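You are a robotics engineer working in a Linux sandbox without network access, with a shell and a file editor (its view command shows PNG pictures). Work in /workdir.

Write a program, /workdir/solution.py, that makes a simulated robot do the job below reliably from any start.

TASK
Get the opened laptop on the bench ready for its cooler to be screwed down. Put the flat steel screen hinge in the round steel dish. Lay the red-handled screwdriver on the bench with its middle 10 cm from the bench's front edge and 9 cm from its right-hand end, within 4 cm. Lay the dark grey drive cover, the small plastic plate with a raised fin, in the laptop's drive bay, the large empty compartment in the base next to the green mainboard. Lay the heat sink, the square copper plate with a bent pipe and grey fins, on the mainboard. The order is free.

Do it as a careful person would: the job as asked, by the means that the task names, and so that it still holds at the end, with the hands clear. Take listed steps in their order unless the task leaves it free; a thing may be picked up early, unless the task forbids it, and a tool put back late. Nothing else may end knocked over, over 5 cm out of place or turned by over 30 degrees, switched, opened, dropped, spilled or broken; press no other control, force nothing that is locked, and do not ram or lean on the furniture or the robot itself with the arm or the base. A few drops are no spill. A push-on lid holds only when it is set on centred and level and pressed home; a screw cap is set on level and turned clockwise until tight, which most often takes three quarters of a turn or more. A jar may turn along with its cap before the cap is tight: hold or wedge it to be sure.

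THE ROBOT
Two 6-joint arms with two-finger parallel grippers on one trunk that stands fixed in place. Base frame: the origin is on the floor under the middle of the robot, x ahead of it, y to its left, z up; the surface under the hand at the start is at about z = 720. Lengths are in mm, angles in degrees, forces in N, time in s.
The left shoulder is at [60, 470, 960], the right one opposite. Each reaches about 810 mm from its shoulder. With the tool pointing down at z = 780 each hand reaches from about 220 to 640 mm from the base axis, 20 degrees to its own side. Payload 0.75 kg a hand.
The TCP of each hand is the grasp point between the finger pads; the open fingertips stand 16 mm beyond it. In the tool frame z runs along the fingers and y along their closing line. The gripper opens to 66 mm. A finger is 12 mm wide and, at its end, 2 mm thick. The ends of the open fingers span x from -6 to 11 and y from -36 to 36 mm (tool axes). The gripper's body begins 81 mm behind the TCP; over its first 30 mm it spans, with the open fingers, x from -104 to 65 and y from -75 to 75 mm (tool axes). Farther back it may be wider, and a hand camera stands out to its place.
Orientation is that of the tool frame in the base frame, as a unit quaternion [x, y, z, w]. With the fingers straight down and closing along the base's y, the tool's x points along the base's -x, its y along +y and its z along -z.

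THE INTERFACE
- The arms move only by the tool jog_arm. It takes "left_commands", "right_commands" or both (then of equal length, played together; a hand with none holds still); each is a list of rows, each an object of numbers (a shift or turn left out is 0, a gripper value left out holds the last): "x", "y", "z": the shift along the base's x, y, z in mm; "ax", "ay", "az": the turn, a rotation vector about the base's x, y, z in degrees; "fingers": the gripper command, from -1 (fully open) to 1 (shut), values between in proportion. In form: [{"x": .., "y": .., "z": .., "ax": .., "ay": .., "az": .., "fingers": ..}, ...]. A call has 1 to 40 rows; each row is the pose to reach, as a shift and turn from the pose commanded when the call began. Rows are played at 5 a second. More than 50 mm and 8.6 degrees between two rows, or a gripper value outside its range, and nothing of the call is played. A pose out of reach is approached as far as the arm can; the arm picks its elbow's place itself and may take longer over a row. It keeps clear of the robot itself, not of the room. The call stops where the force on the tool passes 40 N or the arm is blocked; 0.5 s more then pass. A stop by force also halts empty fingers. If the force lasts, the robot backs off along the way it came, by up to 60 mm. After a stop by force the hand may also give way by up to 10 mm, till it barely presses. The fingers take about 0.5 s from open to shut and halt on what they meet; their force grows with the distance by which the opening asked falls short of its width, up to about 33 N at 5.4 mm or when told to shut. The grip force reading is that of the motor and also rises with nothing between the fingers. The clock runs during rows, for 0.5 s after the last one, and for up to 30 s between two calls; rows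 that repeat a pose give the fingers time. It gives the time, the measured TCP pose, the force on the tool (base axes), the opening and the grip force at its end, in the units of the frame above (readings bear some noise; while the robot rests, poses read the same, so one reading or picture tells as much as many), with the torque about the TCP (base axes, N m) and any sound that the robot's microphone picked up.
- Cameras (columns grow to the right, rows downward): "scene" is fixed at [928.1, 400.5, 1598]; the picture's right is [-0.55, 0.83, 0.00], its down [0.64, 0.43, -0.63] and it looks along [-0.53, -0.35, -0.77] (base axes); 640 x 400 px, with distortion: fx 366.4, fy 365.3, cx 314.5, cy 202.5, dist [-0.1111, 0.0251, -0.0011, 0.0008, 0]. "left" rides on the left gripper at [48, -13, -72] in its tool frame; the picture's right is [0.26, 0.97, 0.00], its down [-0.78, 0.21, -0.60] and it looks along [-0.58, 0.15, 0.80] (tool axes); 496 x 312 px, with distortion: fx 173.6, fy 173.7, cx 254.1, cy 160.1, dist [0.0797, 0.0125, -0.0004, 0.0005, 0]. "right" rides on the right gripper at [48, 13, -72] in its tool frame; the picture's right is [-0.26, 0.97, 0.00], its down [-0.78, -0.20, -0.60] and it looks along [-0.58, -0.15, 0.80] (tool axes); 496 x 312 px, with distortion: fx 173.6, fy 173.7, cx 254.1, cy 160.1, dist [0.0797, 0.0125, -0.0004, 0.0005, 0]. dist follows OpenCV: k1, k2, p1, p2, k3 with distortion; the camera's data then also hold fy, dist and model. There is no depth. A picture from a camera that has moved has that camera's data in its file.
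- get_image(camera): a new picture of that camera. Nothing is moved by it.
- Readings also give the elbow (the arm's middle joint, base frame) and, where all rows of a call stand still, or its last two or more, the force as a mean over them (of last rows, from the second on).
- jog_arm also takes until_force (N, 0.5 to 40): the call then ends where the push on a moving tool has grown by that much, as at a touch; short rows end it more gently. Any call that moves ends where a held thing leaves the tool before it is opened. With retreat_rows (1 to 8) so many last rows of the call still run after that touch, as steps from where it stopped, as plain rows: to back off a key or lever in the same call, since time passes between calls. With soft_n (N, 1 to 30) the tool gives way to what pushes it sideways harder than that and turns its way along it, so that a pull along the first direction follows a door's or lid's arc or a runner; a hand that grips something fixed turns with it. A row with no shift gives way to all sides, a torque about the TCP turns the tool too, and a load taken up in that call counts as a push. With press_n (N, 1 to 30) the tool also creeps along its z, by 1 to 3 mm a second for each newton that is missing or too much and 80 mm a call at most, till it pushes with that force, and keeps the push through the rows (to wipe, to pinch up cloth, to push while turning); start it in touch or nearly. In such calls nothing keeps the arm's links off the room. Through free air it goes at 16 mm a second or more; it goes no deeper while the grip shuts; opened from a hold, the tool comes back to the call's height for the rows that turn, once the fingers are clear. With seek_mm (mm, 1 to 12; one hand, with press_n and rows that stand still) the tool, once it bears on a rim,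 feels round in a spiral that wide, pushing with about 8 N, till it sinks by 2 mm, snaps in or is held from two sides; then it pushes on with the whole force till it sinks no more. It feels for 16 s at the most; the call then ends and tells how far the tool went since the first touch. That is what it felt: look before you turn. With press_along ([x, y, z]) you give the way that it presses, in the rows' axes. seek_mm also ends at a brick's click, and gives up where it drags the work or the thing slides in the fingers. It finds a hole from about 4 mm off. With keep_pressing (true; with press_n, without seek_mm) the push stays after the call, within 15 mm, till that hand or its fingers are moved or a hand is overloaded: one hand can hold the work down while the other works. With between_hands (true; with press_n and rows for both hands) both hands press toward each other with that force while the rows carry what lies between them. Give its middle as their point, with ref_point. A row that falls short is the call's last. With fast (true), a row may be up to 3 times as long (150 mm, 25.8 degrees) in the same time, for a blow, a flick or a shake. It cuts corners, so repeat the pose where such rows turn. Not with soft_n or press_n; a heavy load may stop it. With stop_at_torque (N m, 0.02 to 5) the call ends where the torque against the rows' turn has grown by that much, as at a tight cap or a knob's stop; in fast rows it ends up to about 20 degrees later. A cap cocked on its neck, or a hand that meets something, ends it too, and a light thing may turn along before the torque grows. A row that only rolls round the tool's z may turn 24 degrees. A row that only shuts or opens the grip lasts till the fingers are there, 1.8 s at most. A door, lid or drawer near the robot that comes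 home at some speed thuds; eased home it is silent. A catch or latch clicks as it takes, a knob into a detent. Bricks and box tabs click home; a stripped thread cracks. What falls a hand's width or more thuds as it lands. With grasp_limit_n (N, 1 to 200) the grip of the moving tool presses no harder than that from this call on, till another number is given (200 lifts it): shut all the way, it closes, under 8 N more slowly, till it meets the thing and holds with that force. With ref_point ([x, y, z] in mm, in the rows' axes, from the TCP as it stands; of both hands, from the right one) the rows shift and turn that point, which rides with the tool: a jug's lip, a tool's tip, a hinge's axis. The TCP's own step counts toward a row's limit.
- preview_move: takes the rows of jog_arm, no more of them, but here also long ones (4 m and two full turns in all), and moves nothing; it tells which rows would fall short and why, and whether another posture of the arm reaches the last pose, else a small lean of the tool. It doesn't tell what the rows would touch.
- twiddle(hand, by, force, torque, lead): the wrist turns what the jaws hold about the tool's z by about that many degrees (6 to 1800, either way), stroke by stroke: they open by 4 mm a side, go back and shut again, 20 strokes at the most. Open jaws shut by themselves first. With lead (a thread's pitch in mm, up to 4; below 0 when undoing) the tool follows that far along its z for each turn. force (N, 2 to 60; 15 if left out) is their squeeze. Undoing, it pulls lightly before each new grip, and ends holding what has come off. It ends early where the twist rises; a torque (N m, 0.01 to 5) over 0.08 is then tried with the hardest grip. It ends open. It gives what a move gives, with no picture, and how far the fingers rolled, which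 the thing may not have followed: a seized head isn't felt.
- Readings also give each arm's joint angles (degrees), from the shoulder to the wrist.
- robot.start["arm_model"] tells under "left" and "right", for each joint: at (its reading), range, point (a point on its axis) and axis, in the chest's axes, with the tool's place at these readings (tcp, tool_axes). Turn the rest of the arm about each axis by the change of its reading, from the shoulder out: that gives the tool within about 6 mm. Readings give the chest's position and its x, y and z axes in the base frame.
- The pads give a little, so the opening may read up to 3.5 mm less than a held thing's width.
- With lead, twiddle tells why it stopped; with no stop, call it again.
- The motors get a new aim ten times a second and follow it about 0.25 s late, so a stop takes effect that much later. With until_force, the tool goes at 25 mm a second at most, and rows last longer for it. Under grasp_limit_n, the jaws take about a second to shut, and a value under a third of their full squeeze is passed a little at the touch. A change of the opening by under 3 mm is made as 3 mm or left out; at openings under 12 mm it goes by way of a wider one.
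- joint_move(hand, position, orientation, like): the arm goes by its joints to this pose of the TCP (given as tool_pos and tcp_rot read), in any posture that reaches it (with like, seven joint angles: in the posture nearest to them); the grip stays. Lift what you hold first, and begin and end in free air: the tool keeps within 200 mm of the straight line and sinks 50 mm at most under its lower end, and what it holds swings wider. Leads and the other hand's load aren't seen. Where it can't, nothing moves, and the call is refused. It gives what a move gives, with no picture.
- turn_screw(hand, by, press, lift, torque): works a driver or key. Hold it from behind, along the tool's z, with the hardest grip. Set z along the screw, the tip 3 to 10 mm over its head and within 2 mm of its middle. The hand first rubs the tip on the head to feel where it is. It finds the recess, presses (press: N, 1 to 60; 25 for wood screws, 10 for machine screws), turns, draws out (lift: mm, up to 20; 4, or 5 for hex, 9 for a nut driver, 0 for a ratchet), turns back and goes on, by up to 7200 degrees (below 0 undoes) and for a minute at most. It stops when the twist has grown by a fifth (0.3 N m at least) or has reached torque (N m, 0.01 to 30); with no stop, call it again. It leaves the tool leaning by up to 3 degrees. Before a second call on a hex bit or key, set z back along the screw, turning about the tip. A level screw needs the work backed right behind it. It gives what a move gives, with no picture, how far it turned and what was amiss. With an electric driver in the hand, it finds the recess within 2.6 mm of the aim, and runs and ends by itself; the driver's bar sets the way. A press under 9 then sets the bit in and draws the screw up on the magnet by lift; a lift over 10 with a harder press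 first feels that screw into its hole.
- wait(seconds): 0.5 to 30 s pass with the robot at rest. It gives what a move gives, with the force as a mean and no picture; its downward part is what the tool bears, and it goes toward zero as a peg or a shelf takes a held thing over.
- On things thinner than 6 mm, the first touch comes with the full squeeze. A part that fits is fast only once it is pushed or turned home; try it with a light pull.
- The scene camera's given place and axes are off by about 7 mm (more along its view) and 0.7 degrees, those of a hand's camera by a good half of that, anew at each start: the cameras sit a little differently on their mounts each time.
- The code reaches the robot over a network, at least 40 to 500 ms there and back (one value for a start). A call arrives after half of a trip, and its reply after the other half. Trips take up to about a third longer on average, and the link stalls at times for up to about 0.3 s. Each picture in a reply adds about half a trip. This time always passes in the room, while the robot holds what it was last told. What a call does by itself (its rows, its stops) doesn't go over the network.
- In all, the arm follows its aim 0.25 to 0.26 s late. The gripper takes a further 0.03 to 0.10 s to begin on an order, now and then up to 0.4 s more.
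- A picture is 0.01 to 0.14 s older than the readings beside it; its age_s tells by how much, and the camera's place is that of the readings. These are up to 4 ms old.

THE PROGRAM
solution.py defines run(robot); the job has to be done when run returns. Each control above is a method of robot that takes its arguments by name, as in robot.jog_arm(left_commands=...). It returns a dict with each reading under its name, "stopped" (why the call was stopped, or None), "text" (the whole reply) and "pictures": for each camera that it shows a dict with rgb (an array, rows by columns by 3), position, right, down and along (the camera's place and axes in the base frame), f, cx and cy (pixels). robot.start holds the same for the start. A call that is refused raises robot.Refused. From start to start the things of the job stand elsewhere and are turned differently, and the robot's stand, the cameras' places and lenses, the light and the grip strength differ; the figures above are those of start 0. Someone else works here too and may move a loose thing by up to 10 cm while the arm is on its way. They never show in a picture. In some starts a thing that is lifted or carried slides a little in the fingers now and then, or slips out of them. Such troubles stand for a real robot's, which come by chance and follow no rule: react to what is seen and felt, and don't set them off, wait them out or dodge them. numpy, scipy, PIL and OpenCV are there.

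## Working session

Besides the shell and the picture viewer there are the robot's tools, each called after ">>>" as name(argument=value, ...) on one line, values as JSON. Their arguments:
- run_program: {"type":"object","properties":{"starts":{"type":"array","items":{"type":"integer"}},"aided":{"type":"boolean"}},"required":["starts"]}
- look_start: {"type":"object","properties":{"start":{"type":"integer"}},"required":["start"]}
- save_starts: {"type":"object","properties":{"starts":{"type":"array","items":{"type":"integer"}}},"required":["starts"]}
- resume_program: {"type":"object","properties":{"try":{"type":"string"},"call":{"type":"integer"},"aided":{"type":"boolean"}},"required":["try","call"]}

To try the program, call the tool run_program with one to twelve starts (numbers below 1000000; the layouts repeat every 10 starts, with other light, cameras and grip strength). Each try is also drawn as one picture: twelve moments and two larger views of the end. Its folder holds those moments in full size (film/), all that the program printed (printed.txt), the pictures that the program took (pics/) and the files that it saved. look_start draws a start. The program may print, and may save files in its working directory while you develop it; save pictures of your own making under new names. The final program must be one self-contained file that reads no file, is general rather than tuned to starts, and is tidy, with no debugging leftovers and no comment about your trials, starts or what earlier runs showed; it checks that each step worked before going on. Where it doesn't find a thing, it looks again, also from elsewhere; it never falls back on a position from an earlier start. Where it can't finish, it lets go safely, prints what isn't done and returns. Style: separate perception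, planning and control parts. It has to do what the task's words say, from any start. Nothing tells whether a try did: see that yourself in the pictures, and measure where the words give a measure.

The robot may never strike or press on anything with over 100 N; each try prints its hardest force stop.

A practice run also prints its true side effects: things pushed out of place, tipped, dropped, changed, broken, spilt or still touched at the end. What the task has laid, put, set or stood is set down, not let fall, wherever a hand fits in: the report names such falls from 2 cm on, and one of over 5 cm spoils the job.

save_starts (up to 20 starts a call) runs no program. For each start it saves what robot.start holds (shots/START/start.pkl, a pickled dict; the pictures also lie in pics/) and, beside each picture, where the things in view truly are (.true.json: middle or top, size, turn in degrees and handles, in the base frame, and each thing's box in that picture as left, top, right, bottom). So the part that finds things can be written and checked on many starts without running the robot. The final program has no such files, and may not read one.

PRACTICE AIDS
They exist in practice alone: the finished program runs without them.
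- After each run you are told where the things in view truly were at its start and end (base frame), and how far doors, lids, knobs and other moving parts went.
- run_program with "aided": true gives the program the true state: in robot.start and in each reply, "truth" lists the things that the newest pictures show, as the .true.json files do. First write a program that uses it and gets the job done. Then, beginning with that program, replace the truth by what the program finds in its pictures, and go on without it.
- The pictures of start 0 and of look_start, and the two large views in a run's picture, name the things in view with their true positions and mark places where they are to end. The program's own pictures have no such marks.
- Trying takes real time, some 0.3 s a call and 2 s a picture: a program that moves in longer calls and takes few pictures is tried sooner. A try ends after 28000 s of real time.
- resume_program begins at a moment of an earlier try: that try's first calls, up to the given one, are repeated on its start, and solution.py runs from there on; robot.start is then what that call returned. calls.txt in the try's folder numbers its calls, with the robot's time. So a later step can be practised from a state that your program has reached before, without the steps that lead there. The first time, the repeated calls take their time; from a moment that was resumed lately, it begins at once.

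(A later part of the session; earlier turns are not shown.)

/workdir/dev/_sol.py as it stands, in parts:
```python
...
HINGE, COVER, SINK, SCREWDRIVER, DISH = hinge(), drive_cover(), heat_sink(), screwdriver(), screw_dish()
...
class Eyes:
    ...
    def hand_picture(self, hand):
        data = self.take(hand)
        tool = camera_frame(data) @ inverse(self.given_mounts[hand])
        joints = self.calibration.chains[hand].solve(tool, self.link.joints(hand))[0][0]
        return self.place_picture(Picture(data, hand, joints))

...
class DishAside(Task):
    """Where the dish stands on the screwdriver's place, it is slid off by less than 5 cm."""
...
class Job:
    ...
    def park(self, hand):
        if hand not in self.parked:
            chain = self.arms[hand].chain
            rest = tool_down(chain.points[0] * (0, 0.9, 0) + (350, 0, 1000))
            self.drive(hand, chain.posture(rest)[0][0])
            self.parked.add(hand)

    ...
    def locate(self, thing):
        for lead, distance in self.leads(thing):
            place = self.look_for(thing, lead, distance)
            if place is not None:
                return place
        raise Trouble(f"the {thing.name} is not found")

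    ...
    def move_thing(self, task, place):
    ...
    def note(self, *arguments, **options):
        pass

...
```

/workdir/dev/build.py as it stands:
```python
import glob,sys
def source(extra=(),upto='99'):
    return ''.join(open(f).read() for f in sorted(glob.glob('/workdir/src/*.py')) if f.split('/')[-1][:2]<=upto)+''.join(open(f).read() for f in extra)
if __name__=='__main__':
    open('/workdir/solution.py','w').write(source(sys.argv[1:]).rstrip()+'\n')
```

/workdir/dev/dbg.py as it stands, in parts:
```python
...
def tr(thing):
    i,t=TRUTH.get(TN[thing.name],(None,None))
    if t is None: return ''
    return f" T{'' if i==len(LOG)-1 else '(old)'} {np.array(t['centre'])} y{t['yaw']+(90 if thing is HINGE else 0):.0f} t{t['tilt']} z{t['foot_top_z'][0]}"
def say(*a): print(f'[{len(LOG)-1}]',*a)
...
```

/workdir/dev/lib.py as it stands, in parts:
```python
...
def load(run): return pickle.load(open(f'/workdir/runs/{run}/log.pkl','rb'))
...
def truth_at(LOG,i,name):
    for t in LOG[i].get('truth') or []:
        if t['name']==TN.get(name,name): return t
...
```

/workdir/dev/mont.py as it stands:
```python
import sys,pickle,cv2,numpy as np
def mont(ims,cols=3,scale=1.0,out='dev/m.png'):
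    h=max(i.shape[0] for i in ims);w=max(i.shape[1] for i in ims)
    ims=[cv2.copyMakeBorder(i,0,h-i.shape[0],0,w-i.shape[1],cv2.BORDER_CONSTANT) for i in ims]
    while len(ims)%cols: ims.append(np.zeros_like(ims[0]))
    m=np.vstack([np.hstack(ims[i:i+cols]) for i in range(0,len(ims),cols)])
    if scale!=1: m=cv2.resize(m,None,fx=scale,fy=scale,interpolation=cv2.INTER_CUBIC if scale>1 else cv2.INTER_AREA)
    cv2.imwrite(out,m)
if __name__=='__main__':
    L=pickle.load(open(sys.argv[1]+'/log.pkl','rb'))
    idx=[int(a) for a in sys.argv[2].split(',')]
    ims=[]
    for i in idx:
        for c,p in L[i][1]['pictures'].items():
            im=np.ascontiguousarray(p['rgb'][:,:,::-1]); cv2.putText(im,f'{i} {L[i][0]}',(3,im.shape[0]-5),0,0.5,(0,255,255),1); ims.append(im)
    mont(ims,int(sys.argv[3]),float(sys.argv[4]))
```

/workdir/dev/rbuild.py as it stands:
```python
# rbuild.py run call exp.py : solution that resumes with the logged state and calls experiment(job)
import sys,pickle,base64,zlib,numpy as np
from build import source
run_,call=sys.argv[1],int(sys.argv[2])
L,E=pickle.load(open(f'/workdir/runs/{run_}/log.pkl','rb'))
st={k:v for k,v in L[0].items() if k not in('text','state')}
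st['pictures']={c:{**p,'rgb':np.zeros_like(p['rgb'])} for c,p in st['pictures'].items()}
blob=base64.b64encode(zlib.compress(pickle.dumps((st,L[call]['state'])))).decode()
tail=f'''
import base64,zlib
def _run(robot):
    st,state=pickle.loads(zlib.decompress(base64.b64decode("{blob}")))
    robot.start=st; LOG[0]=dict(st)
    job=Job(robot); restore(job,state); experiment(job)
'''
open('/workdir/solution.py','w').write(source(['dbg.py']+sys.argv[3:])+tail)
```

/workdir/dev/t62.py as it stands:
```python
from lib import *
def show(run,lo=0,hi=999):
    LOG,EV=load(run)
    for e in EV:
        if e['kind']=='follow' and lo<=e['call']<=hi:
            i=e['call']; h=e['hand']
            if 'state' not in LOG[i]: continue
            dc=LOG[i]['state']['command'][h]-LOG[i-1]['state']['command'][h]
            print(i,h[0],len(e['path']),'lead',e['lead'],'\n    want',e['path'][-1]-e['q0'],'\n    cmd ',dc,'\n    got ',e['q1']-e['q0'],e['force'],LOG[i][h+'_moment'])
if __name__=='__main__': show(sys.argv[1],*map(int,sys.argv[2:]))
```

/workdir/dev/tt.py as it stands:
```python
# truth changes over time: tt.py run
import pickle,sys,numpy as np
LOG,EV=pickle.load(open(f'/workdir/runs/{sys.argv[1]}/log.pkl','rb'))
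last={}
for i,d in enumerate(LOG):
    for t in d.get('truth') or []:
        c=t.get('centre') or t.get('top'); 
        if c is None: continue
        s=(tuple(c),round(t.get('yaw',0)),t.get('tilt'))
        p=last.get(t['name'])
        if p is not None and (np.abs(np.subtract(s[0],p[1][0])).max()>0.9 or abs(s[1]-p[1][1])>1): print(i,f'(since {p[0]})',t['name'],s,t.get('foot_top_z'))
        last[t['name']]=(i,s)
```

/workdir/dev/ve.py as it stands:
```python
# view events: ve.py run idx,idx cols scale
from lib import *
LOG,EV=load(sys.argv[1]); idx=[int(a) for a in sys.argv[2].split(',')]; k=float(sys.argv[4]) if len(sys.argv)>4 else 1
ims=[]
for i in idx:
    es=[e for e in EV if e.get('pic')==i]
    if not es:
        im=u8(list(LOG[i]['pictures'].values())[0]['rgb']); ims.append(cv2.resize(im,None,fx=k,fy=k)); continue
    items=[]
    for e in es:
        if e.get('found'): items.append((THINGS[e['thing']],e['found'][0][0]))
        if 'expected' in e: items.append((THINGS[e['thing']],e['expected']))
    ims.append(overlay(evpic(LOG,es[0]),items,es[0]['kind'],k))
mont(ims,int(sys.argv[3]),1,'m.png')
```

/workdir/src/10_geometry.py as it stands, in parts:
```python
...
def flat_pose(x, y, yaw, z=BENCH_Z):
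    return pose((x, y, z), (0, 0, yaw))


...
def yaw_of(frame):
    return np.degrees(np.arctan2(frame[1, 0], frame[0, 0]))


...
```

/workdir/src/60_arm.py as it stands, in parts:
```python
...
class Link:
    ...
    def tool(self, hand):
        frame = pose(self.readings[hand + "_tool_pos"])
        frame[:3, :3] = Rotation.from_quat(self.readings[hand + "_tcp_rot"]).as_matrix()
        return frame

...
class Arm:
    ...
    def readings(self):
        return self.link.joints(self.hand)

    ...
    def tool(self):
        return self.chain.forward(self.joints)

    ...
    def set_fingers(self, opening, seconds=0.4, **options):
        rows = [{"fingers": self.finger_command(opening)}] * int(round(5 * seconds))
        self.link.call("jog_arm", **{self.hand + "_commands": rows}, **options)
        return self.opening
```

```bash
cd /workdir/dev; python3 tt.py 012_start0; python3 t62.py 012_start0 2 14;python3 t62.py 012_start0 39 51; python3 t62.py 012_start0 72 76
```

```text
1 (since 0) screw dish ((410.0, -297.0, 741.0), 150, 0) [720.0, 762.0]
20 (since 19) screw dish ((417.0, -268.0, 741.0), 149, 0) [720.0, 763.0]
21 (since 20) screw dish ((430.0, -207.0, 741.0), 137, 0) [720.0, 762.0]
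2 r 4 lead [-0.15 -1.04 -0.45  0.15  0.24  0.2 ] 
    want [ 6.09 -2.53  4.08 -8.92 -6.69 -8.21] 
    cmd  [ 6.39 -2.52  4.96 -9.26 -7.2  -8.61] 
    got  [ 6.  -2.1  3.3 -8.7 -6.2 -7.9] [17.6, 22.8, -1.6] [-0.26, 0.29, -0.04]
3 r 4 lead [ 0.15 -1.03  0.45 -0.15 -0.24 -0.2 ] 
    want [ 0.19  2.19  3.58 -0.22 -5.92 -0.22] 
    cmd  [ 0.15  4.26  3.6  -0.18 -5.92  0.  ] 
    got  [ 0.2  1.8  3.5 -0.4 -5.9  0. ] [3.8, 4.3, 5.2] [-0.28, 0.24, -0.02]
4 r 4 lead [ 0.1   1.03  0.45  0.07 -0.24 -0.2 ] 
    want [-0.01  0.48  0.12  0.18 -0.15 -0.22] 
    cmd  [ 0.    0.48  0.13  0.22 -0.15 -0.  ] 
    got  [ 0.1  0.6  0.1  0.   0.  -0.2] [0.6, 0.1, 5.3] [-0.24, 0.18, 0.0]
5 r 4 lead [ 0.    0.91  0.45  0.15 -0.24 -0.  ] 
    want [-0.11  0.4   0.26  0.18 -0.92 -0.02] 
    cmd  [-0.26  0.53  0.21  0.15 -0.92  0.  ] 
    got  [ 0.   0.6  0.1  0.2 -1.   0.1] [4.5, 5.4, 4.8] [-0.37, 0.18, 0.05]
6 r 4 lead [-0.15  0.83  0.45  0.1  -0.24 -0.1 ] 
    want [-0.11  0.25  0.34 -0.02 -0.54 -0.12] 
    cmd  [-0.11  0.4   0.35 -0.   -0.43 -0.  ] 
    got  [-0.1  0.7  0.1  0.  -0.4 -0.1] [1.4, 3.0, 4.1] [-0.15, 0.14, -0.03]
8 r 5 lead [-0.15  0.53  0.45  0.1  -0.24 -0.  ] 
    want [ 0.09 -4.46 -2.52 -0.22  6.63  0.19] 
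    cmd  [ 0.35 -6.02 -3.45 -0.38  7.11  0.  ] 
    got  [ 0.  -3.9 -2.3 -0.2  6.8  0.2] [-2.3, -2.7, -8.6] [0.4, -0.16, -0.07]
9 r 11 lead [ 0.15 -1.03 -0.45 -0.09  0.24 -0.2 ] 
    want [-35.73  10.43 -21.69   9.82  12.36  24.8 ] 
    cmd  [-36.03  12.44 -21.71  10.1   12.36  25.2 ] 
    got  [-35.8  10.3 -22.6   9.8  12.9  24.7] [-31.7, -9.5, -1.8] [0.05, -0.4, -0.05]
10 r 21 lead [-0.15  1.07 -0.45  0.15  0.24  0.2 ] 
    want [   6.4     2.2    -2.32   -9.89   -1.42 -115.34] 
    cmd  [   6.7     2.19   -2.32  -10.23   -1.79 -115.74] 
    got  [   6.7    1.5   -0.6  -10.8   -3.2 -114.9] [-15.0, -7.4, 0.6] [0.09, 0.01, -0.01]
11 r 4 lead [ 0.15  1.08 -0.45 -0.15 -0.24 -0.2 ] 
    want [-0.3   2.05  3.    0.91 -4.29 -0.44] 
    cmd  [-0.6   2.05  3.91  1.22 -4.29 -0.35] 
    got  [-0.3  1.1  4.3  1.  -4.7 -0.5] [7.6, 3.8, 6.6] [-0.23, 0.33, 0.0]
12 r 4 lead [-0.15  1.08  0.45  0.15 -0.24 -0.05] 
    want [-0.    0.5   0.   -0.09 -0.98  0.06] 
    cmd  [ 0.    0.5  -0.   -0.   -0.98  0.  ] 
    got  [-0.1  1.3 -0.3  0.   0.  -0.1] [-27.2, -11.7, 1.6] [-0.15, 0.13, 0.01]
13 r 4 lead [-0.05  0.28  0.45  0.15 -0.24  0.05] 
    want [ 0.1   0.34  0.   -0.09 -1.43  0.16] 
    cmd  [ 0.3   1.13 -0.   -0.   -1.43  0.  ] 
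    got  [ 0.   0.9 -0.1  0.1 -2.   0. ] [5.4, 1.3, 4.9] [-0.27, 0.35, 0.06]
39 r 4 lead [ 0.15  1.02 -0.45  0.15  0.24  0.2 ] 
    want [  6.62   1.28  -0.92 -10.32  -2.42 -14.11] 
    cmd  [  6.62   1.27  -0.86 -10.66  -2.9  -14.51] 
    got  [  7.    1.3  -1.1 -10.6  -2.3 -13.4] [-10.7, -17.1, 1.1] [-0.3, 0.3, -0.04]
40 r 4 lead [ 0.15  1.03 -0.45 -0.15 -0.24 -0.2 ] 
    want [-0.33  3.02  2.21  0.28 -5.18 -0.67] 
    cmd  [-0.63  3.02  3.13  0.59 -5.18 -0.67] 
    got  [-0.4  3.2  1.7  0.3 -4.8 -0.9] [4.3, 6.1, 6.1] [-0.37, 0.16, 0.02]
41 r 4 lead [-0.08  1.03  0.45  0.13 -0.24  0.03] 
    want [ 0.07  0.19  0.68 -0.01 -0.92  0.23] 
    cmd  [ 0.29  0.15  0.68 -0.   -0.92  0.  ] 
    got  [ 0.   0.5  0.4  0.  -0.9  0. ] [4.2, 4.9, 5.9] [-0.4, 0.23, 0.13]
42 r 4 lead [ 0.15  0.68  0.45  0.13 -0.24  0.03] 
    want [ 0.07  0.27  0.52 -0.01 -0.84  0.23] 
    cmd  [ 0.05  0.62  0.53 -0.   -0.84  0.  ] 
    got  [ 0.1  0.8  0.6  0.  -0.9  0. ] [-6.1, -8.7, 3.5] [0.29, -0.17, -0.04]
44 r 5 lead [ 0.1   0.5   0.37  0.13 -0.24  0.03] 
    want [-0.03 -4.43 -2.69 -0.22  6.56  0.23] 
    cmd  [ 0.   -5.96 -3.55 -0.42  7.04  0.  ] 
    got  [ 0.  -3.8 -2.5 -0.4  6.6  0. ] [-1.7, -2.5, -8.2] [0.4, -0.19, 0.01]
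45 r 4 lead [ 0.1  -1.03 -0.45  0.11  0.24  0.03] 
    want [-12.07   8.4  -17.9    9.76  11.78  10.47] 
    cmd  [-12.32  10.42 -17.92   9.83  11.79  10.64] 
    got  [-12.2   7.3 -16.2   9.5  10.8  10.1] [-21.8, -18.5, -0.7] [0.1, -0.26, 0.01]
46 r 4 lead [-0.15  1.07 -0.45  0.15  0.24  0.2 ] 
    want [ 6.16 -0.37  1.85 -9.31 -4.26 19.14] 
    cmd  [ 6.46 -2.51  2.74 -9.65 -4.75 19.14] 
    got  [ 6.1  0.   1.2 -8.8 -4.1 19.1] [22.5, 24.6, -0.8] [-0.21, 0.32, 0.01]
47 r 4 lead [ 0.15 -1.07  0.45 -0.15 -0.24  0.2 ] 
    want [ 0.02  2.2   3.19 -0.51 -5.26 -0.01] 
    cmd  [ 0.    4.33  3.21 -0.41 -5.26  0.  ] 
    got  [ 0.   2.1  2.6 -0.8 -4.7  0.2] [5.1, 4.6, 6.3] [-0.23, 0.36, -0.01]
48 r 4 lead [ 0.15  1.07  0.45  0.15 -0.24  0.  ] 
    want [ 0.02  0.18  0.65  0.29 -0.7  -0.21] 
    cmd  [ 0.    0.15  0.65  0.29 -0.7  -0.  ] 
    got  [ 0.   0.2  0.9  0.2 -1.2  0. ] [5.9, 5.6, 5.5] [-0.37, 0.21, 0.02]
49 r 4 lead [0.15 1.01 0.2  0.15 0.24 0.  ] 
    want [ 0.02  0.48  0.06  0.09 -0.32 -0.21] 
    cmd  [ 0.    0.54  0.32  0.   -0.8  -0.  ] 
    got  [ 0.1  0.6  0.3  0.  -0.7  0. ] [4.0, 3.5, 5.5] [-0.34, 0.23, 0.09]
50 r 4 lead [0.05 0.95 0.21 0.15 0.14 0.  ] 
    want [-0.08  0.21  0.    0.09 -0.21 -0.21] 
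    cmd  [-0.26  0.33  0.    0.   -0.54 -0.  ] 
    got  [ 0.   0.7 -0.2  0.1  0.   0.1] [-1.3, -0.5, 4.1] [-0.36, 0.26, 0.03]
72 l 4 lead [ 0.15  1.08 -0.45 -0.15  0.24 -0.2 ] 
    want [-0.39  1.1   5.1   1.12 -6.74 -0.99] 
    cmd  [-0.69  1.11  6.01  1.42 -7.22 -0.99] 
    got  [-0.3  1.6  4.3  1.  -6.6 -1.1] [4.0, -4.8, 6.0] [0.36, 0.22, 0.0]
73 l 4 lead [-0.15  1.08  0.45  0.15 -0.24 -0.2 ] 
    want [-0.09  0.    0.98  0.12 -0.73  0.11] 
    cmd  [-0.09  0.    0.98  0.   -0.73  0.  ] 
    got  [-0.1  0.   0.9  0.1 -0.7 -0.1] [3.9, -3.8, 5.1] [0.24, 0.12, -0.03]
74 l 4 lead [-0.14  1.08  0.45  0.05 -0.24 -0.1 ] 
    want [ 0.01  0.24  0.51  0.02 -0.78  0.21] 
    cmd  [ 0.    0.19  0.51 -0.   -0.78  0.  ] 
    got  [ 0.   0.1  0.9  0.  -0.6 -0.1] [4.2, -5.0, 4.5] [0.38, 0.25, -0.04]
75 l 4 lead [-0.14  1.08  0.06  0.05 -0.24  0.  ] 
    want [ 0.01  0.09  0.    0.02 -0.67  0.31] 
    cmd  [ 0.    0.06 -0.    0.   -0.67  0.51] 
    got  [-0.1  0.3  0.6  0.  -1.2  0.2] [7.6, -8.0, 3.3] [0.21, 0.31, -0.03]
```

```bash
cd /workdir/dev; python3 - <<'E'
from lib import *
LOG,EV=load('012_start0')
for i in range(14,25):
    d=LOG[i]; t=truth_at(LOG,i,'dish')
    print(i,d['time_s'],d['right_tool_pos'],d['right_contact_force'],d['right_gripper_width'],d['right_gripper_force'],t and (t['centre'],t['yaw'],t['tilt']),[l for l in d['text'].split('\n') if 'sound' in l or 'heard' in l])
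E
ls ../runs/012_start0/film
```

```text
14 154.5 [581.6, -230.3, 796.8] [12.2, 4.9, 3.7] 12.1 0.2 ([410.0, -297.0, 741.0], 150.0, 0) []
15 156.1 [580.1, -229.0, 851.3] [-4.4, -2.1, -8.5] 12.1 0.2 ([410.0, -297.0, 741.0], 150.0, 0) []
16 159.6 [395.1, -364.9, 866.1] [16.2, 5.5, -2.9] 65.9 0.1 ([410.0, -297.0, 741.0], 150.0, 0) []
17 161.0 [362.4, -369.2, 856.9] [13.1, 6.0, -3.0] 65.9 0.0 ([410.0, -297.0, 741.0], 150.0, 0) []
18 162.3 [361.9, -370.1, 818.0] [4.1, 1.0, 8.1] 35.9 0.1 ([410.0, -297.0, 741.0], 150.0, 0) []
19 163.8 [361.3, -370.9, 810.5] [-2.0, 1.0, 6.2] 35.9 0.1 ([410.0, -297.0, 741.0], 150.0, 0) []
20 165.2 [363.0, -368.5, 806.6] [4.3, 1.0, 5.6] 35.9 0.0 ([417.0, -268.0, 741.0], 149.0, 0) []
21 166.8 [362.4, -367.3, 806.2] [-2.4, 0.9, 2.1] 12.1 0.1 ([430.0, -207.0, 741.0], 137.0, 0) []
22 168.4 [362.5, -371.0, 857.1] [-1.6, -1.9, -11.1] 12.1 0.2 ([430.0, -207.0, 741.0], 137.0, 0) []
23 173.6 [377.3, -7.8, 865.9] [-14.2, -23.6, -1.7] 65.9 0.0 ([430.0, -207.0, 741.0], 137.0, 0) []
24 178.3 [389.0, -13.1, 860.9] [-15.0, -23.0, -1.6] 65.9 0.1 ([430.0, -207.0, 741.0], 137.0, 0) []
00_128s.png
01_144s.png
02_152s.png
03_168s.png
04_178s.png
05_199s.png
06_211s.png
07_237s.png
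08_250s.png
09_278s.png
10_295s.png
11_319s.png
```

View /workdir/runs/012_start0/film.png

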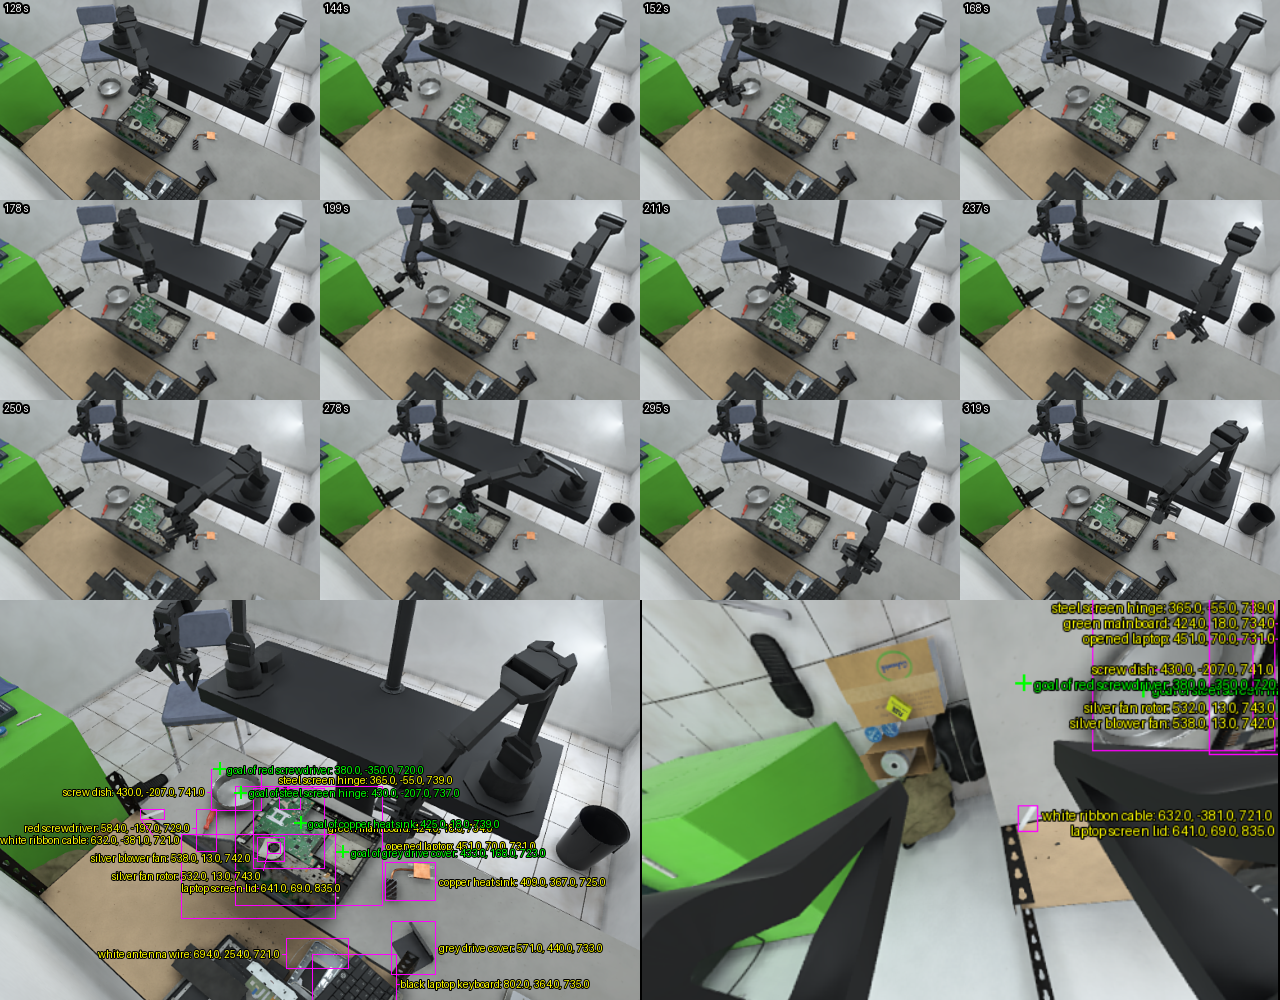

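```bash
cd /workdir/dev; cat > e3.py <<'E'
def experiment(job):
    job.thing=DISH; job.hand='right'
    place=job.locate(DISH)
    task=DishAside(job.room); task.__dict__['goal']=flat_pose(400,-300,0)
    job.move_thing(task,place)
    job.locate(DISH); job.park('right')
E
python3 rbuild.py 012_start0 22 e3.py
```

```text
(no output)
```

>>> resume_program(try="012_start0", call=22, aided=true)

```text
start 0: the program ran to its end; ended at 67 s after 8 calls; force stops 0; side effects: none; picture: runs/013_start0/film.png
truly, at the start (base frame, mm): steel screen hinge middle [365.0, -55.0, 739.0], turned -90.0 degrees; screw dish middle [385.0, -327.0, 741.0], turned 144.0 degrees; red screwdriver middle [584.0, -197.0, 729.0], turned -157.0 degrees; repair bench top [638.0, 383.0, 720.0], turned -90.0 degrees; grey drive cover middle [571.0, 440.0, 733.0], turned -121.0 degrees; laptop drive bay top [433.0, 168.0, 723.0], turned -90.0 degrees; copper heat sink middle [409.0, 367.0, 725.0], turned -66.0 degrees; green mainboard middle [424.0, 18.0, 734.0], turned -90.0 degrees; silver fan rotor middle [532.0, 13.0, 743.0], turned to 0.0 degrees (shut 0.0, open 360.0); silver blower fan middle [538.0, 13.0, 742.0], turned -76.0 degrees; opened laptop middle [451.0, 70.0, 731.0], turned -90.0 degrees; laptop screen lid middle [641.0, 69.0, 835.0], turned to 124.0 degrees (shut 0.0, open 124.0)
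truly, at the end (base frame, mm): steel screen hinge middle [365.0, -55.0, 739.0], turned -90.0 degrees; screw dish middle [385.0, -327.0, 741.0], turned 144.0 degrees; red screwdriver middle [584.0, -197.0, 729.0], turned -157.0 degrees; repair bench top [638.0, 383.0, 720.0], turned -90.0 degrees; grey drive cover middle [571.0, 440.0, 733.0], turned -121.0 degrees; laptop drive bay top [433.0, 168.0, 723.0], turned -90.0 degrees; copper heat sink middle [409.0, 367.0, 725.0], turned -66.0 degrees; green mainboard middle [424.0, 18.0, 734.0], turned -90.0 degrees
truly, parts that move: silver fan rotor turns from 0 (shut) to 360 (open) degrees: 0 at the start, 0 to 0 on the way, 0 at the end; laptop screen lid turns from 0 (shut) to 124 (open) degrees: 124 at the start, 124 to 124 on the way, 124 at the end
(Proxy(robot))
         ~~~~^^^^^^^^^^^^^^
  File "solution.py", line 1700, in _run
    job=Job(robot); restore(job,state); experiment(job)
                                        ~~~~~~~~~~^^^^^
  File "solution.py", line 1691, in experiment
    place=job.locate(DISH)
  File "solution.py", line 1499, in locate
    place = self.look_for(thing, lead, distance)
  File "solution.py", line 1479, in look_for
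    picture = self.look(hand, transform(place, thing.corners), distance)
  File "solution.py", line 1431, in look
    self.go(hand, self.planners[hand].view(self.arms[hand].joints, points, distance, **options))
    ~~~~~~~^^^^^^^^^^^^^^^^^^^^^^^^^^^^^^^^^^^^^^^^^^^^^^^^^^^^^^^^^^^^^^^^^^^^^^^^^^^^^^^^^^^^^
  File "solution.py", line 1424, in go
    self.drive(hand, joints, **options)
    ~~~~~~~~~~^^^^^^^^^^^^^^^^^^^^^^^^^
  File "solution.py", line 1416, in drive
    arm.follow(self.planners[hand].route(arm.joints, joints, FULL_OPENING), FULL_OPENING)
               ~~~~~~~~~~~~~~~~~~~~~~~~~^^^^^^^^^^^^^^^^^^^^^^^^^^^^^^^^^^
  File "solution.py", line 1114, in route
    raise Trouble(f"the {self.hand} hand has no clear way")
<run_path>.Trouble: the right hand has no clear way
Traceback (most recent call last):
  File "solution.py", line 1684, in run
    try: _run(Proxy(robot))
         ~~~~^^^^^^^^^^^^^^
  File "solution.py", line 1700, in _run
    job=Job(robot); restore(job,state); experiment(job)
                                        ~~~~~~~~~~^^^^^
  File "solution.py", line 1691, in experiment
    place=job.locate(DISH)
  File "solution.py", line 1499, in locate
    place = self.look_for(thing, lead, distance)
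  File "solution.py", line 1479, in look_for
    picture = self.look(hand, transform(place, thing.corners), distance)
  File "solution.py", line 1431, in look
    self.go(hand, self.planners[hand].view(self.arms[hand].joints, points, distance, **options))
    ~~~~~~~^^^^^^^^^^^^^^^^^^^^^^^^^^^^^^^^^^^^^^^^^^^^^^^^^^^^^^^^^^^^^^^^^^^^^^^^^^^^^^^^^^^^^
  File "solution.py", line 1424, in go
    self.drive(hand, joints, **options)
    ~~~~~~~~~~^^^^^^^^^^^^^^^^^^^^^^^^^
  File "solution.py", line 1416, in drive
    arm.follow(self.planners[hand].route(arm.joints, joints, FULL_OPENING), FULL_OPENING)
               ~~~~~~~~~~~~~~~~~~~~~~~~~^^^^^^^^^^^^^^^^^^^^^^^^^^^^^^^^^^
  File "solution.py", line 1114, in route
    raise Trouble(f"the {self.hand} hand has no clear way")
<run_path>.Trouble: the right hand has no clear way

calls 9 pics 5 cpu 5
```

>>> resume_program(try="012_start0", call=85, aided=true)

```text
start 0: the program ran to its end; ended at 203 s after 18 calls; force stops 0; side effects: none; picture: runs/014_start0/film.png
truly, at the start (base frame, mm): steel screen hinge middle [365.0, -55.0, 739.0], turned -90.0 degrees; screw dish middle [385.0, -327.0, 741.0], turned 144.0 degrees; red screwdriver middle [584.0, -197.0, 729.0], turned -157.0 degrees; repair bench top [638.0, 383.0, 720.0], turned -90.0 degrees; grey drive cover middle [571.0, 440.0, 733.0], turned -121.0 degrees; laptop drive bay top [433.0, 168.0, 723.0], turned -90.0 degrees; copper heat sink middle [409.0, 367.0, 725.0], turned -66.0 degrees; green mainboard middle [424.0, 18.0, 734.0], turned -90.0 degrees; silver fan rotor middle [532.0, 13.0, 743.0], turned to 0.0 degrees (shut 0.0, open 360.0); silver blower fan middle [538.0, 13.0, 742.0], turned -76.0 degrees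; opened laptop middle [451.0, 70.0, 731.0], turned -90.0 degrees; laptop screen lid middle [641.0, 69.0, 835.0], turned to 124.0 degrees (shut 0.0, open 124.0)
truly, at the end (base frame, mm): steel screen hinge middle [365.0, -55.0, 739.0], turned -90.0 degrees; screw dish middle [395.0, -291.0, 741.0], turned 146.0 degrees; red screwdriver middle [584.0, -197.0, 729.0], turned -157.0 degrees; repair bench top [638.0, 383.0, 720.0], turned -90.0 degrees; grey drive cover middle [571.0, 440.0, 733.0], turned -121.0 degrees; laptop drive bay top [433.0, 168.0, 723.0], turned -90.0 degrees; copper heat sink middle [409.0, 367.0, 725.0], turned -66.0 degrees; green mainboard middle [424.0, 18.0, 734.0], turned -90.0 degrees; white ribbon cable middle [632.0, -381.0, 721.0], its own corners [[598.0, -367.0, 720.0], [659.0, -405.0, 720.0], [666.0, -395.0, 720.0], [605.0, -357.0, 720.0]], 100% lying open
truly, parts that move: silver fan rotor turns from 0 (shut) to 360 (open) degrees: 0 at the start, 0 to 0 on the way, 0 at the end; laptop screen lid turns from 0 (shut) to 124 (open) degrees: 124 at the start, 124 to 124 on the way, 124 at the end
[2] find dish NONE  T [ 430. -207.  741.] y137 t0 z720.0
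[4] find dish [ 432.7 -204.8  720. ] y0 t0 q0.42 s1.00  T [ 430. -207.  741.] y137 t0 z720.0
[4] plan dish right w5 cost 2.2 lean 0 roll 0 goal [ -51.2 -373.2    0. ] y-0 t0
[6] find dish [ 430.6 -204.3  720. ] y0 t0 q0.46 s0.80  T [ 430. -207.  741.] y137 t0 z720.0
[11] take open 23.0 miss [-0.9 -0.4 -1.2] f [3.8, 4.1, 6.4]
[13] dragged open 6.6 miss [2.3 3.7 0.8] f [12.8, 10.0, -2.7]
[17] find dish [ 397.  -288.9  720. ] y0 t0 q0.55 s0.91  T [ 395. -291.  741.] y146 t0 z720.0
calls 19 pics 5 cpu 4
```

```bash
cd /workdir/dev; python3 - <<'E'
import pickle
L,E=pickle.load(open('/workdir/runs/010_start0/log.pkl','rb')); print([i for i,d in enumerate(L) if 'state' in d][-3:])
E
cat > e4.py <<'E'
def tb():
    return ' board '+str([(t['centre'],t['yaw']) for n,(i,t) in TRUTH.items() if n=='green mainboard'])
def experiment(job):
    arm=job.arms['right']; job.thing=HINGE; job.hand='right'
    o=arm.set_fingers(0,1.6,grasp_limit_n=12)
    say('closed',o,job.link.readings['right_gripper_force'],job.link.readings['right_contact_force'],arm.tool[:3,3],tr(HINGE),tb())
    o=arm.set_fingers(0,1.0,grasp_limit_n=200)
    say('closed',o,job.link.readings['right_gripper_force'],job.link.readings['right_contact_force'],arm.tool[:3,3],tr(HINGE),tb())
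    o=arm.set_fingers(36,1.0)
    say('opened',o,job.link.readings['right_gripper_force'],job.link.readings['right_contact_force'],arm.tool[:3,3],tr(HINGE),tb())
    o=arm.set_fingers(0,1.0)
    say('closed',o,job.link.readings['right_gripper_force'],job.link.readings['right_contact_force'],arm.tool[:3,3],tr(HINGE),tb())
E
python3 rbuild.py 010_start0 66 e4.py
```

```text
[64, 65, 66]
```

>>> resume_program(try="010_start0", call=66, aided=true)

```text
start 0: the program ran to its end; ended at 143 s after 4 calls; force stops 0; side effects: screen hinge is still touched; picture: runs/015_start0/film.png
truly, at the start (base frame, mm): steel screen hinge middle [365.0, -55.0, 739.0], turned -90.0 degrees; screw dish middle [385.0, -327.0, 741.0], turned 144.0 degrees; red screwdriver middle [584.0, -197.0, 729.0], turned -157.0 degrees; repair bench top [638.0, 383.0, 720.0], turned -90.0 degrees; grey drive cover middle [571.0, 440.0, 733.0], turned -121.0 degrees; laptop drive bay top [433.0, 168.0, 723.0], turned -90.0 degrees; copper heat sink middle [409.0, 367.0, 725.0], turned -66.0 degrees; green mainboard middle [424.0, 18.0, 734.0], turned -90.0 degrees; silver fan rotor middle [532.0, 13.0, 743.0], turned to 0.0 degrees (shut 0.0, open 360.0); silver blower fan middle [538.0, 13.0, 742.0], turned -76.0 degrees; opened laptop middle [451.0, 70.0, 731.0], turned -90.0 degrees; laptop screen lid middle [641.0, 69.0, 835.0], turned to 124.0 degrees (shut 0.0, open 124.0)
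truly, at the end (base frame, mm): steel screen hinge middle [396.0, -30.0, 739.0], turned 92.0 degrees; screw dish middle [410.0, -297.0, 741.0], turned 150.0 degrees; red screwdriver middle [584.0, -197.0, 729.0], turned -157.0 degrees; repair bench top [638.0, 383.0, 720.0], turned -90.0 degrees; grey drive cover middle [571.0, 440.0, 733.0], turned -121.0 degrees; laptop drive bay top [444.0, 169.0, 723.0], turned -88.0 degrees; copper heat sink middle [409.0, 367.0, 725.0], turned -66.0 degrees; green mainboard middle [437.0, 24.0, 734.0], turned -82.0 degrees; opened laptop middle [464.0, 71.0, 731.0], turned -88.0 degrees; silver fan rotor middle [538.0, 25.0, 743.0], turned to 16.8 degrees (shut 0.0, open 360.0); silver blower fan middle [544.0, 23.0, 742.0], turned -96.0 degrees; laptop screen lid middle [655.0, 76.0, 835.0], turned to 124.0 degrees (shut 0.0, open 124.0); white ribbon cable middle [632.0, -381.0, 721.0], its own corners [[598.0, -367.0, 720.0], [659.0, -405.0, 720.0], [666.0, -395.0, 720.0], [605.0, -357.0, 720.0]], 100% lying open; white antenna wire middle [694.0, 254.0, 721.0]
truly, parts that move: silver fan rotor turns from 0 (shut) to 360 (open) degrees: 0 at the start, 0 to 16.8 on the way, 16.8 at the end; laptop screen lid turns from 0 (shut) to 124 (open) degrees: 124 at the start, 124 to 124 on the way, 124 at the end
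[1] closed 23.4 9.9 [2.1, 2.8, -0.1] [375.7 -39.  755. ]  T [396. -30. 739.] y183 t174 z732.0  board [([437.0, 24.0, 734.0], -82.0)]
[2] closed 23.0 32.3 [7.1, 10.1, 0.7] [375.3 -39.1 754.5]  T [396. -29. 739.] y183 t174 z733.0  board [([437.0, 24.0, 734.0], -82.0)]
[3] opened 35.9 0.1 [2.7, 1.8, 0.4] [375.3 -39.1 754.5]  T [396. -29. 739.] y183 t174 z732.0  board [([437.0, 24.0, 734.0], -82.0)]
[4] closed 23.0 32.9 [2.3, 3.2, 0.9] [375.4 -38.8 754.6]  T [396. -30. 739.] y182 t174 z732.0  board [([437.0, 24.0, 734.0], -82.0)]
calls 5 pics 1 cpu 0
```

```bash
cd /workdir/dev; cat > e4.py <<'E'
def tb():
    return ' board '+str([(t['centre'],t['yaw'],t['tilt']) for n,(i,t) in TRUTH.items() if n in('green mainboard','opened laptop')])
def experiment(job):
    arm=job.arms['right']; job.thing=HINGE; job.hand='right'
    for w in (36,36,32.5,29,25.5,22,18.5,15):
        o=arm.set_fingers(w,0.4)
        say(w,o,job.link.readings['right_gripper_force'],job.link.readings['right_contact_force'],arm.tool[:3,3],tr(HINGE),tb())
        job.note('x',picture=job.eyes.hand_picture('right'))
E
python3 rbuild.py 010_start0 66 e4.py
```

```text
(no output)
```

>>> resume_program(try="010_start0", call=66, aided=true)

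```text
start 0: the program ran to its end; ended at 144 s after 16 calls; force stops 0; side effects: screen hinge is still touched; picture: runs/016_start0/film.png
truly, at the start (base frame, mm): steel screen hinge middle [365.0, -55.0, 739.0], turned -90.0 degrees; screw dish middle [385.0, -327.0, 741.0], turned 144.0 degrees; red screwdriver middle [584.0, -197.0, 729.0], turned -157.0 degrees; repair bench top [638.0, 383.0, 720.0], turned -90.0 degrees; grey drive cover middle [571.0, 440.0, 733.0], turned -121.0 degrees; laptop drive bay top [433.0, 168.0, 723.0], turned -90.0 degrees; copper heat sink middle [409.0, 367.0, 725.0], turned -66.0 degrees; green mainboard middle [424.0, 18.0, 734.0], turned -90.0 degrees; silver fan rotor middle [532.0, 13.0, 743.0], turned to 0.0 degrees (shut 0.0, open 360.0); silver blower fan middle [538.0, 13.0, 742.0], turned -76.0 degrees; opened laptop middle [451.0, 70.0, 731.0], turned -90.0 degrees; laptop screen lid middle [641.0, 69.0, 835.0], turned to 124.0 degrees (shut 0.0, open 124.0)
truly, at the end (base frame, mm): steel screen hinge middle [400.0, -30.0, 742.0], turned 93.0 degrees; screw dish middle [410.0, -297.0, 741.0], turned 150.0 degrees; red screwdriver middle [584.0, -197.0, 729.0], turned -157.0 degrees; repair bench top [638.0, 383.0, 720.0], turned -90.0 degrees; grey drive cover middle [571.0, 440.0, 733.0], turned -121.0 degrees; laptop drive bay top [444.0, 169.0, 723.0], turned -88.0 degrees; copper heat sink middle [409.0, 367.0, 725.0], turned -66.0 degrees; green mainboard middle [437.0, 24.0, 735.0], turned -82.0 degrees; opened laptop middle [464.0, 71.0, 731.0], turned -88.0 degrees; silver fan rotor middle [538.0, 25.0, 743.0], turned to 16.8 degrees (shut 0.0, open 360.0); silver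 blower fan middle [544.0, 23.0, 742.0], turned -96.0 degrees; laptop screen lid middle [655.0, 76.0, 835.0], turned to 124.0 degrees (shut 0.0, open 124.0); white ribbon cable middle [632.0, -381.0, 721.0], its own corners [[598.0, -367.0, 720.0], [659.0, -405.0, 720.0], [666.0, -395.0, 720.0], [605.0, -357.0, 720.0]], 100% lying open; white antenna wire middle [694.0, 254.0, 721.0]
truly, parts that move: silver fan rotor turns from 0 (shut) to 360 (open) degrees: 0 at the start, 0 to 16.8 on the way, 16.8 at the end; laptop screen lid turns from 0 (shut) to 124 (open) degrees: 124 at the start, 124 to 124 on the way, 124 at the end
[1] 36 35.9 0.2 [4.3, 7.3, -3.0] [374.7 -38.8 754. ]  T [399. -34. 741.] y165 t175 z735.0  board [([437.0, 24.0, 735.0], -82.0, 1), ([464.0, 71.0, 731.0], -88.0, 0)]
[2] x open 35.9
[3] 36 36.3 0.0 [4.9, 8.2, -1.9] [374.9 -38.5 755. ]  T [399. -34. 741.] y165 t175 z735.0  board [([437.0, 24.0, 735.0], -82.0, 1), ([464.0, 71.0, 731.0], -88.0, 0)]
[4] x open 36.3
[5] 32.5 32.0 0.0 [3.0, 3.1, -1.9] [375.4 -38.9 755. ]  T [399. -34. 741.] y167 t175 z735.0  board [([437.0, 24.0, 735.0], -82.0, 1), ([464.0, 71.0, 731.0], -88.0, 0)]
[6] x open 32.0
[7] 29 28.9 0.1 [8.4, 12.2, -2.4] [375.4 -38.4 755. ]  T [399. -35. 741.] y169 t175 z735.0  board [([437.0, 24.0, 735.0], -82.0, 1), ([464.0, 71.0, 731.0], -88.0, 0)]
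[8] x open 28.9
[9] 25.5 25.0 0.0 [2.9, 4.5, -3.0] [375.3 -39.1 754.5]  T [397. -28. 741.] y185 t175 z735.0  board [([437.0, 24.0, 735.0], -82.0, 1), ([464.0, 71.0, 731.0], -88.0, 0)]
[10] x open 25.0
[11] 22 23.4 9.0 [-4.4, -5.3, 0.9] [375.7 -39.5 755. ]  T [399. -30. 741.] y183 t175 z735.0  board [([437.0, 24.0, 735.0], -82.0, 1), ([464.0, 71.0, 731.0], -88.0, 0)]
[12] x open 23.4
[13] 18.5 23.0 31.2 [0.2, 0.2, 0.2] [376.2 -39.9 755. ]  T [400. -30. 742.] y183 t175 z735.0  board [([437.0, 24.0, 735.0], -82.0, 1), ([464.0, 71.0, 731.0], -88.0, 0)]
[14] x open 23.0
[15] 15 23.0 31.4 [0.4, 0.3, 0.1] [376.4 -39.6 755.9]  T [400. -30. 742.] y183 t175 z735.0  board [([437.0, 24.0, 735.0], -82.0, 1), ([464.0, 71.0, 731.0], -88.0, 0)]
[16] x open 23.0
calls 17 pics 9 cpu 1
```

```bash
cd /workdir/dev; python3 ve.py 010_start0 43,45,57,61,117,136 3 1.3; python3 - <<'E'
from lib import *
LOG,EV=load('010_start0')
for e in EV:
    if e.get('pic')==136: print([(p[:3,3],round(yaw_of(p)),round(q,2),round(s,2)) for p,q,s in e['found']])
E
```

```text
[(array([534.09, 192.94, 735.5 ]), -89, np.float64(0.63), np.float64(0.77))]
```

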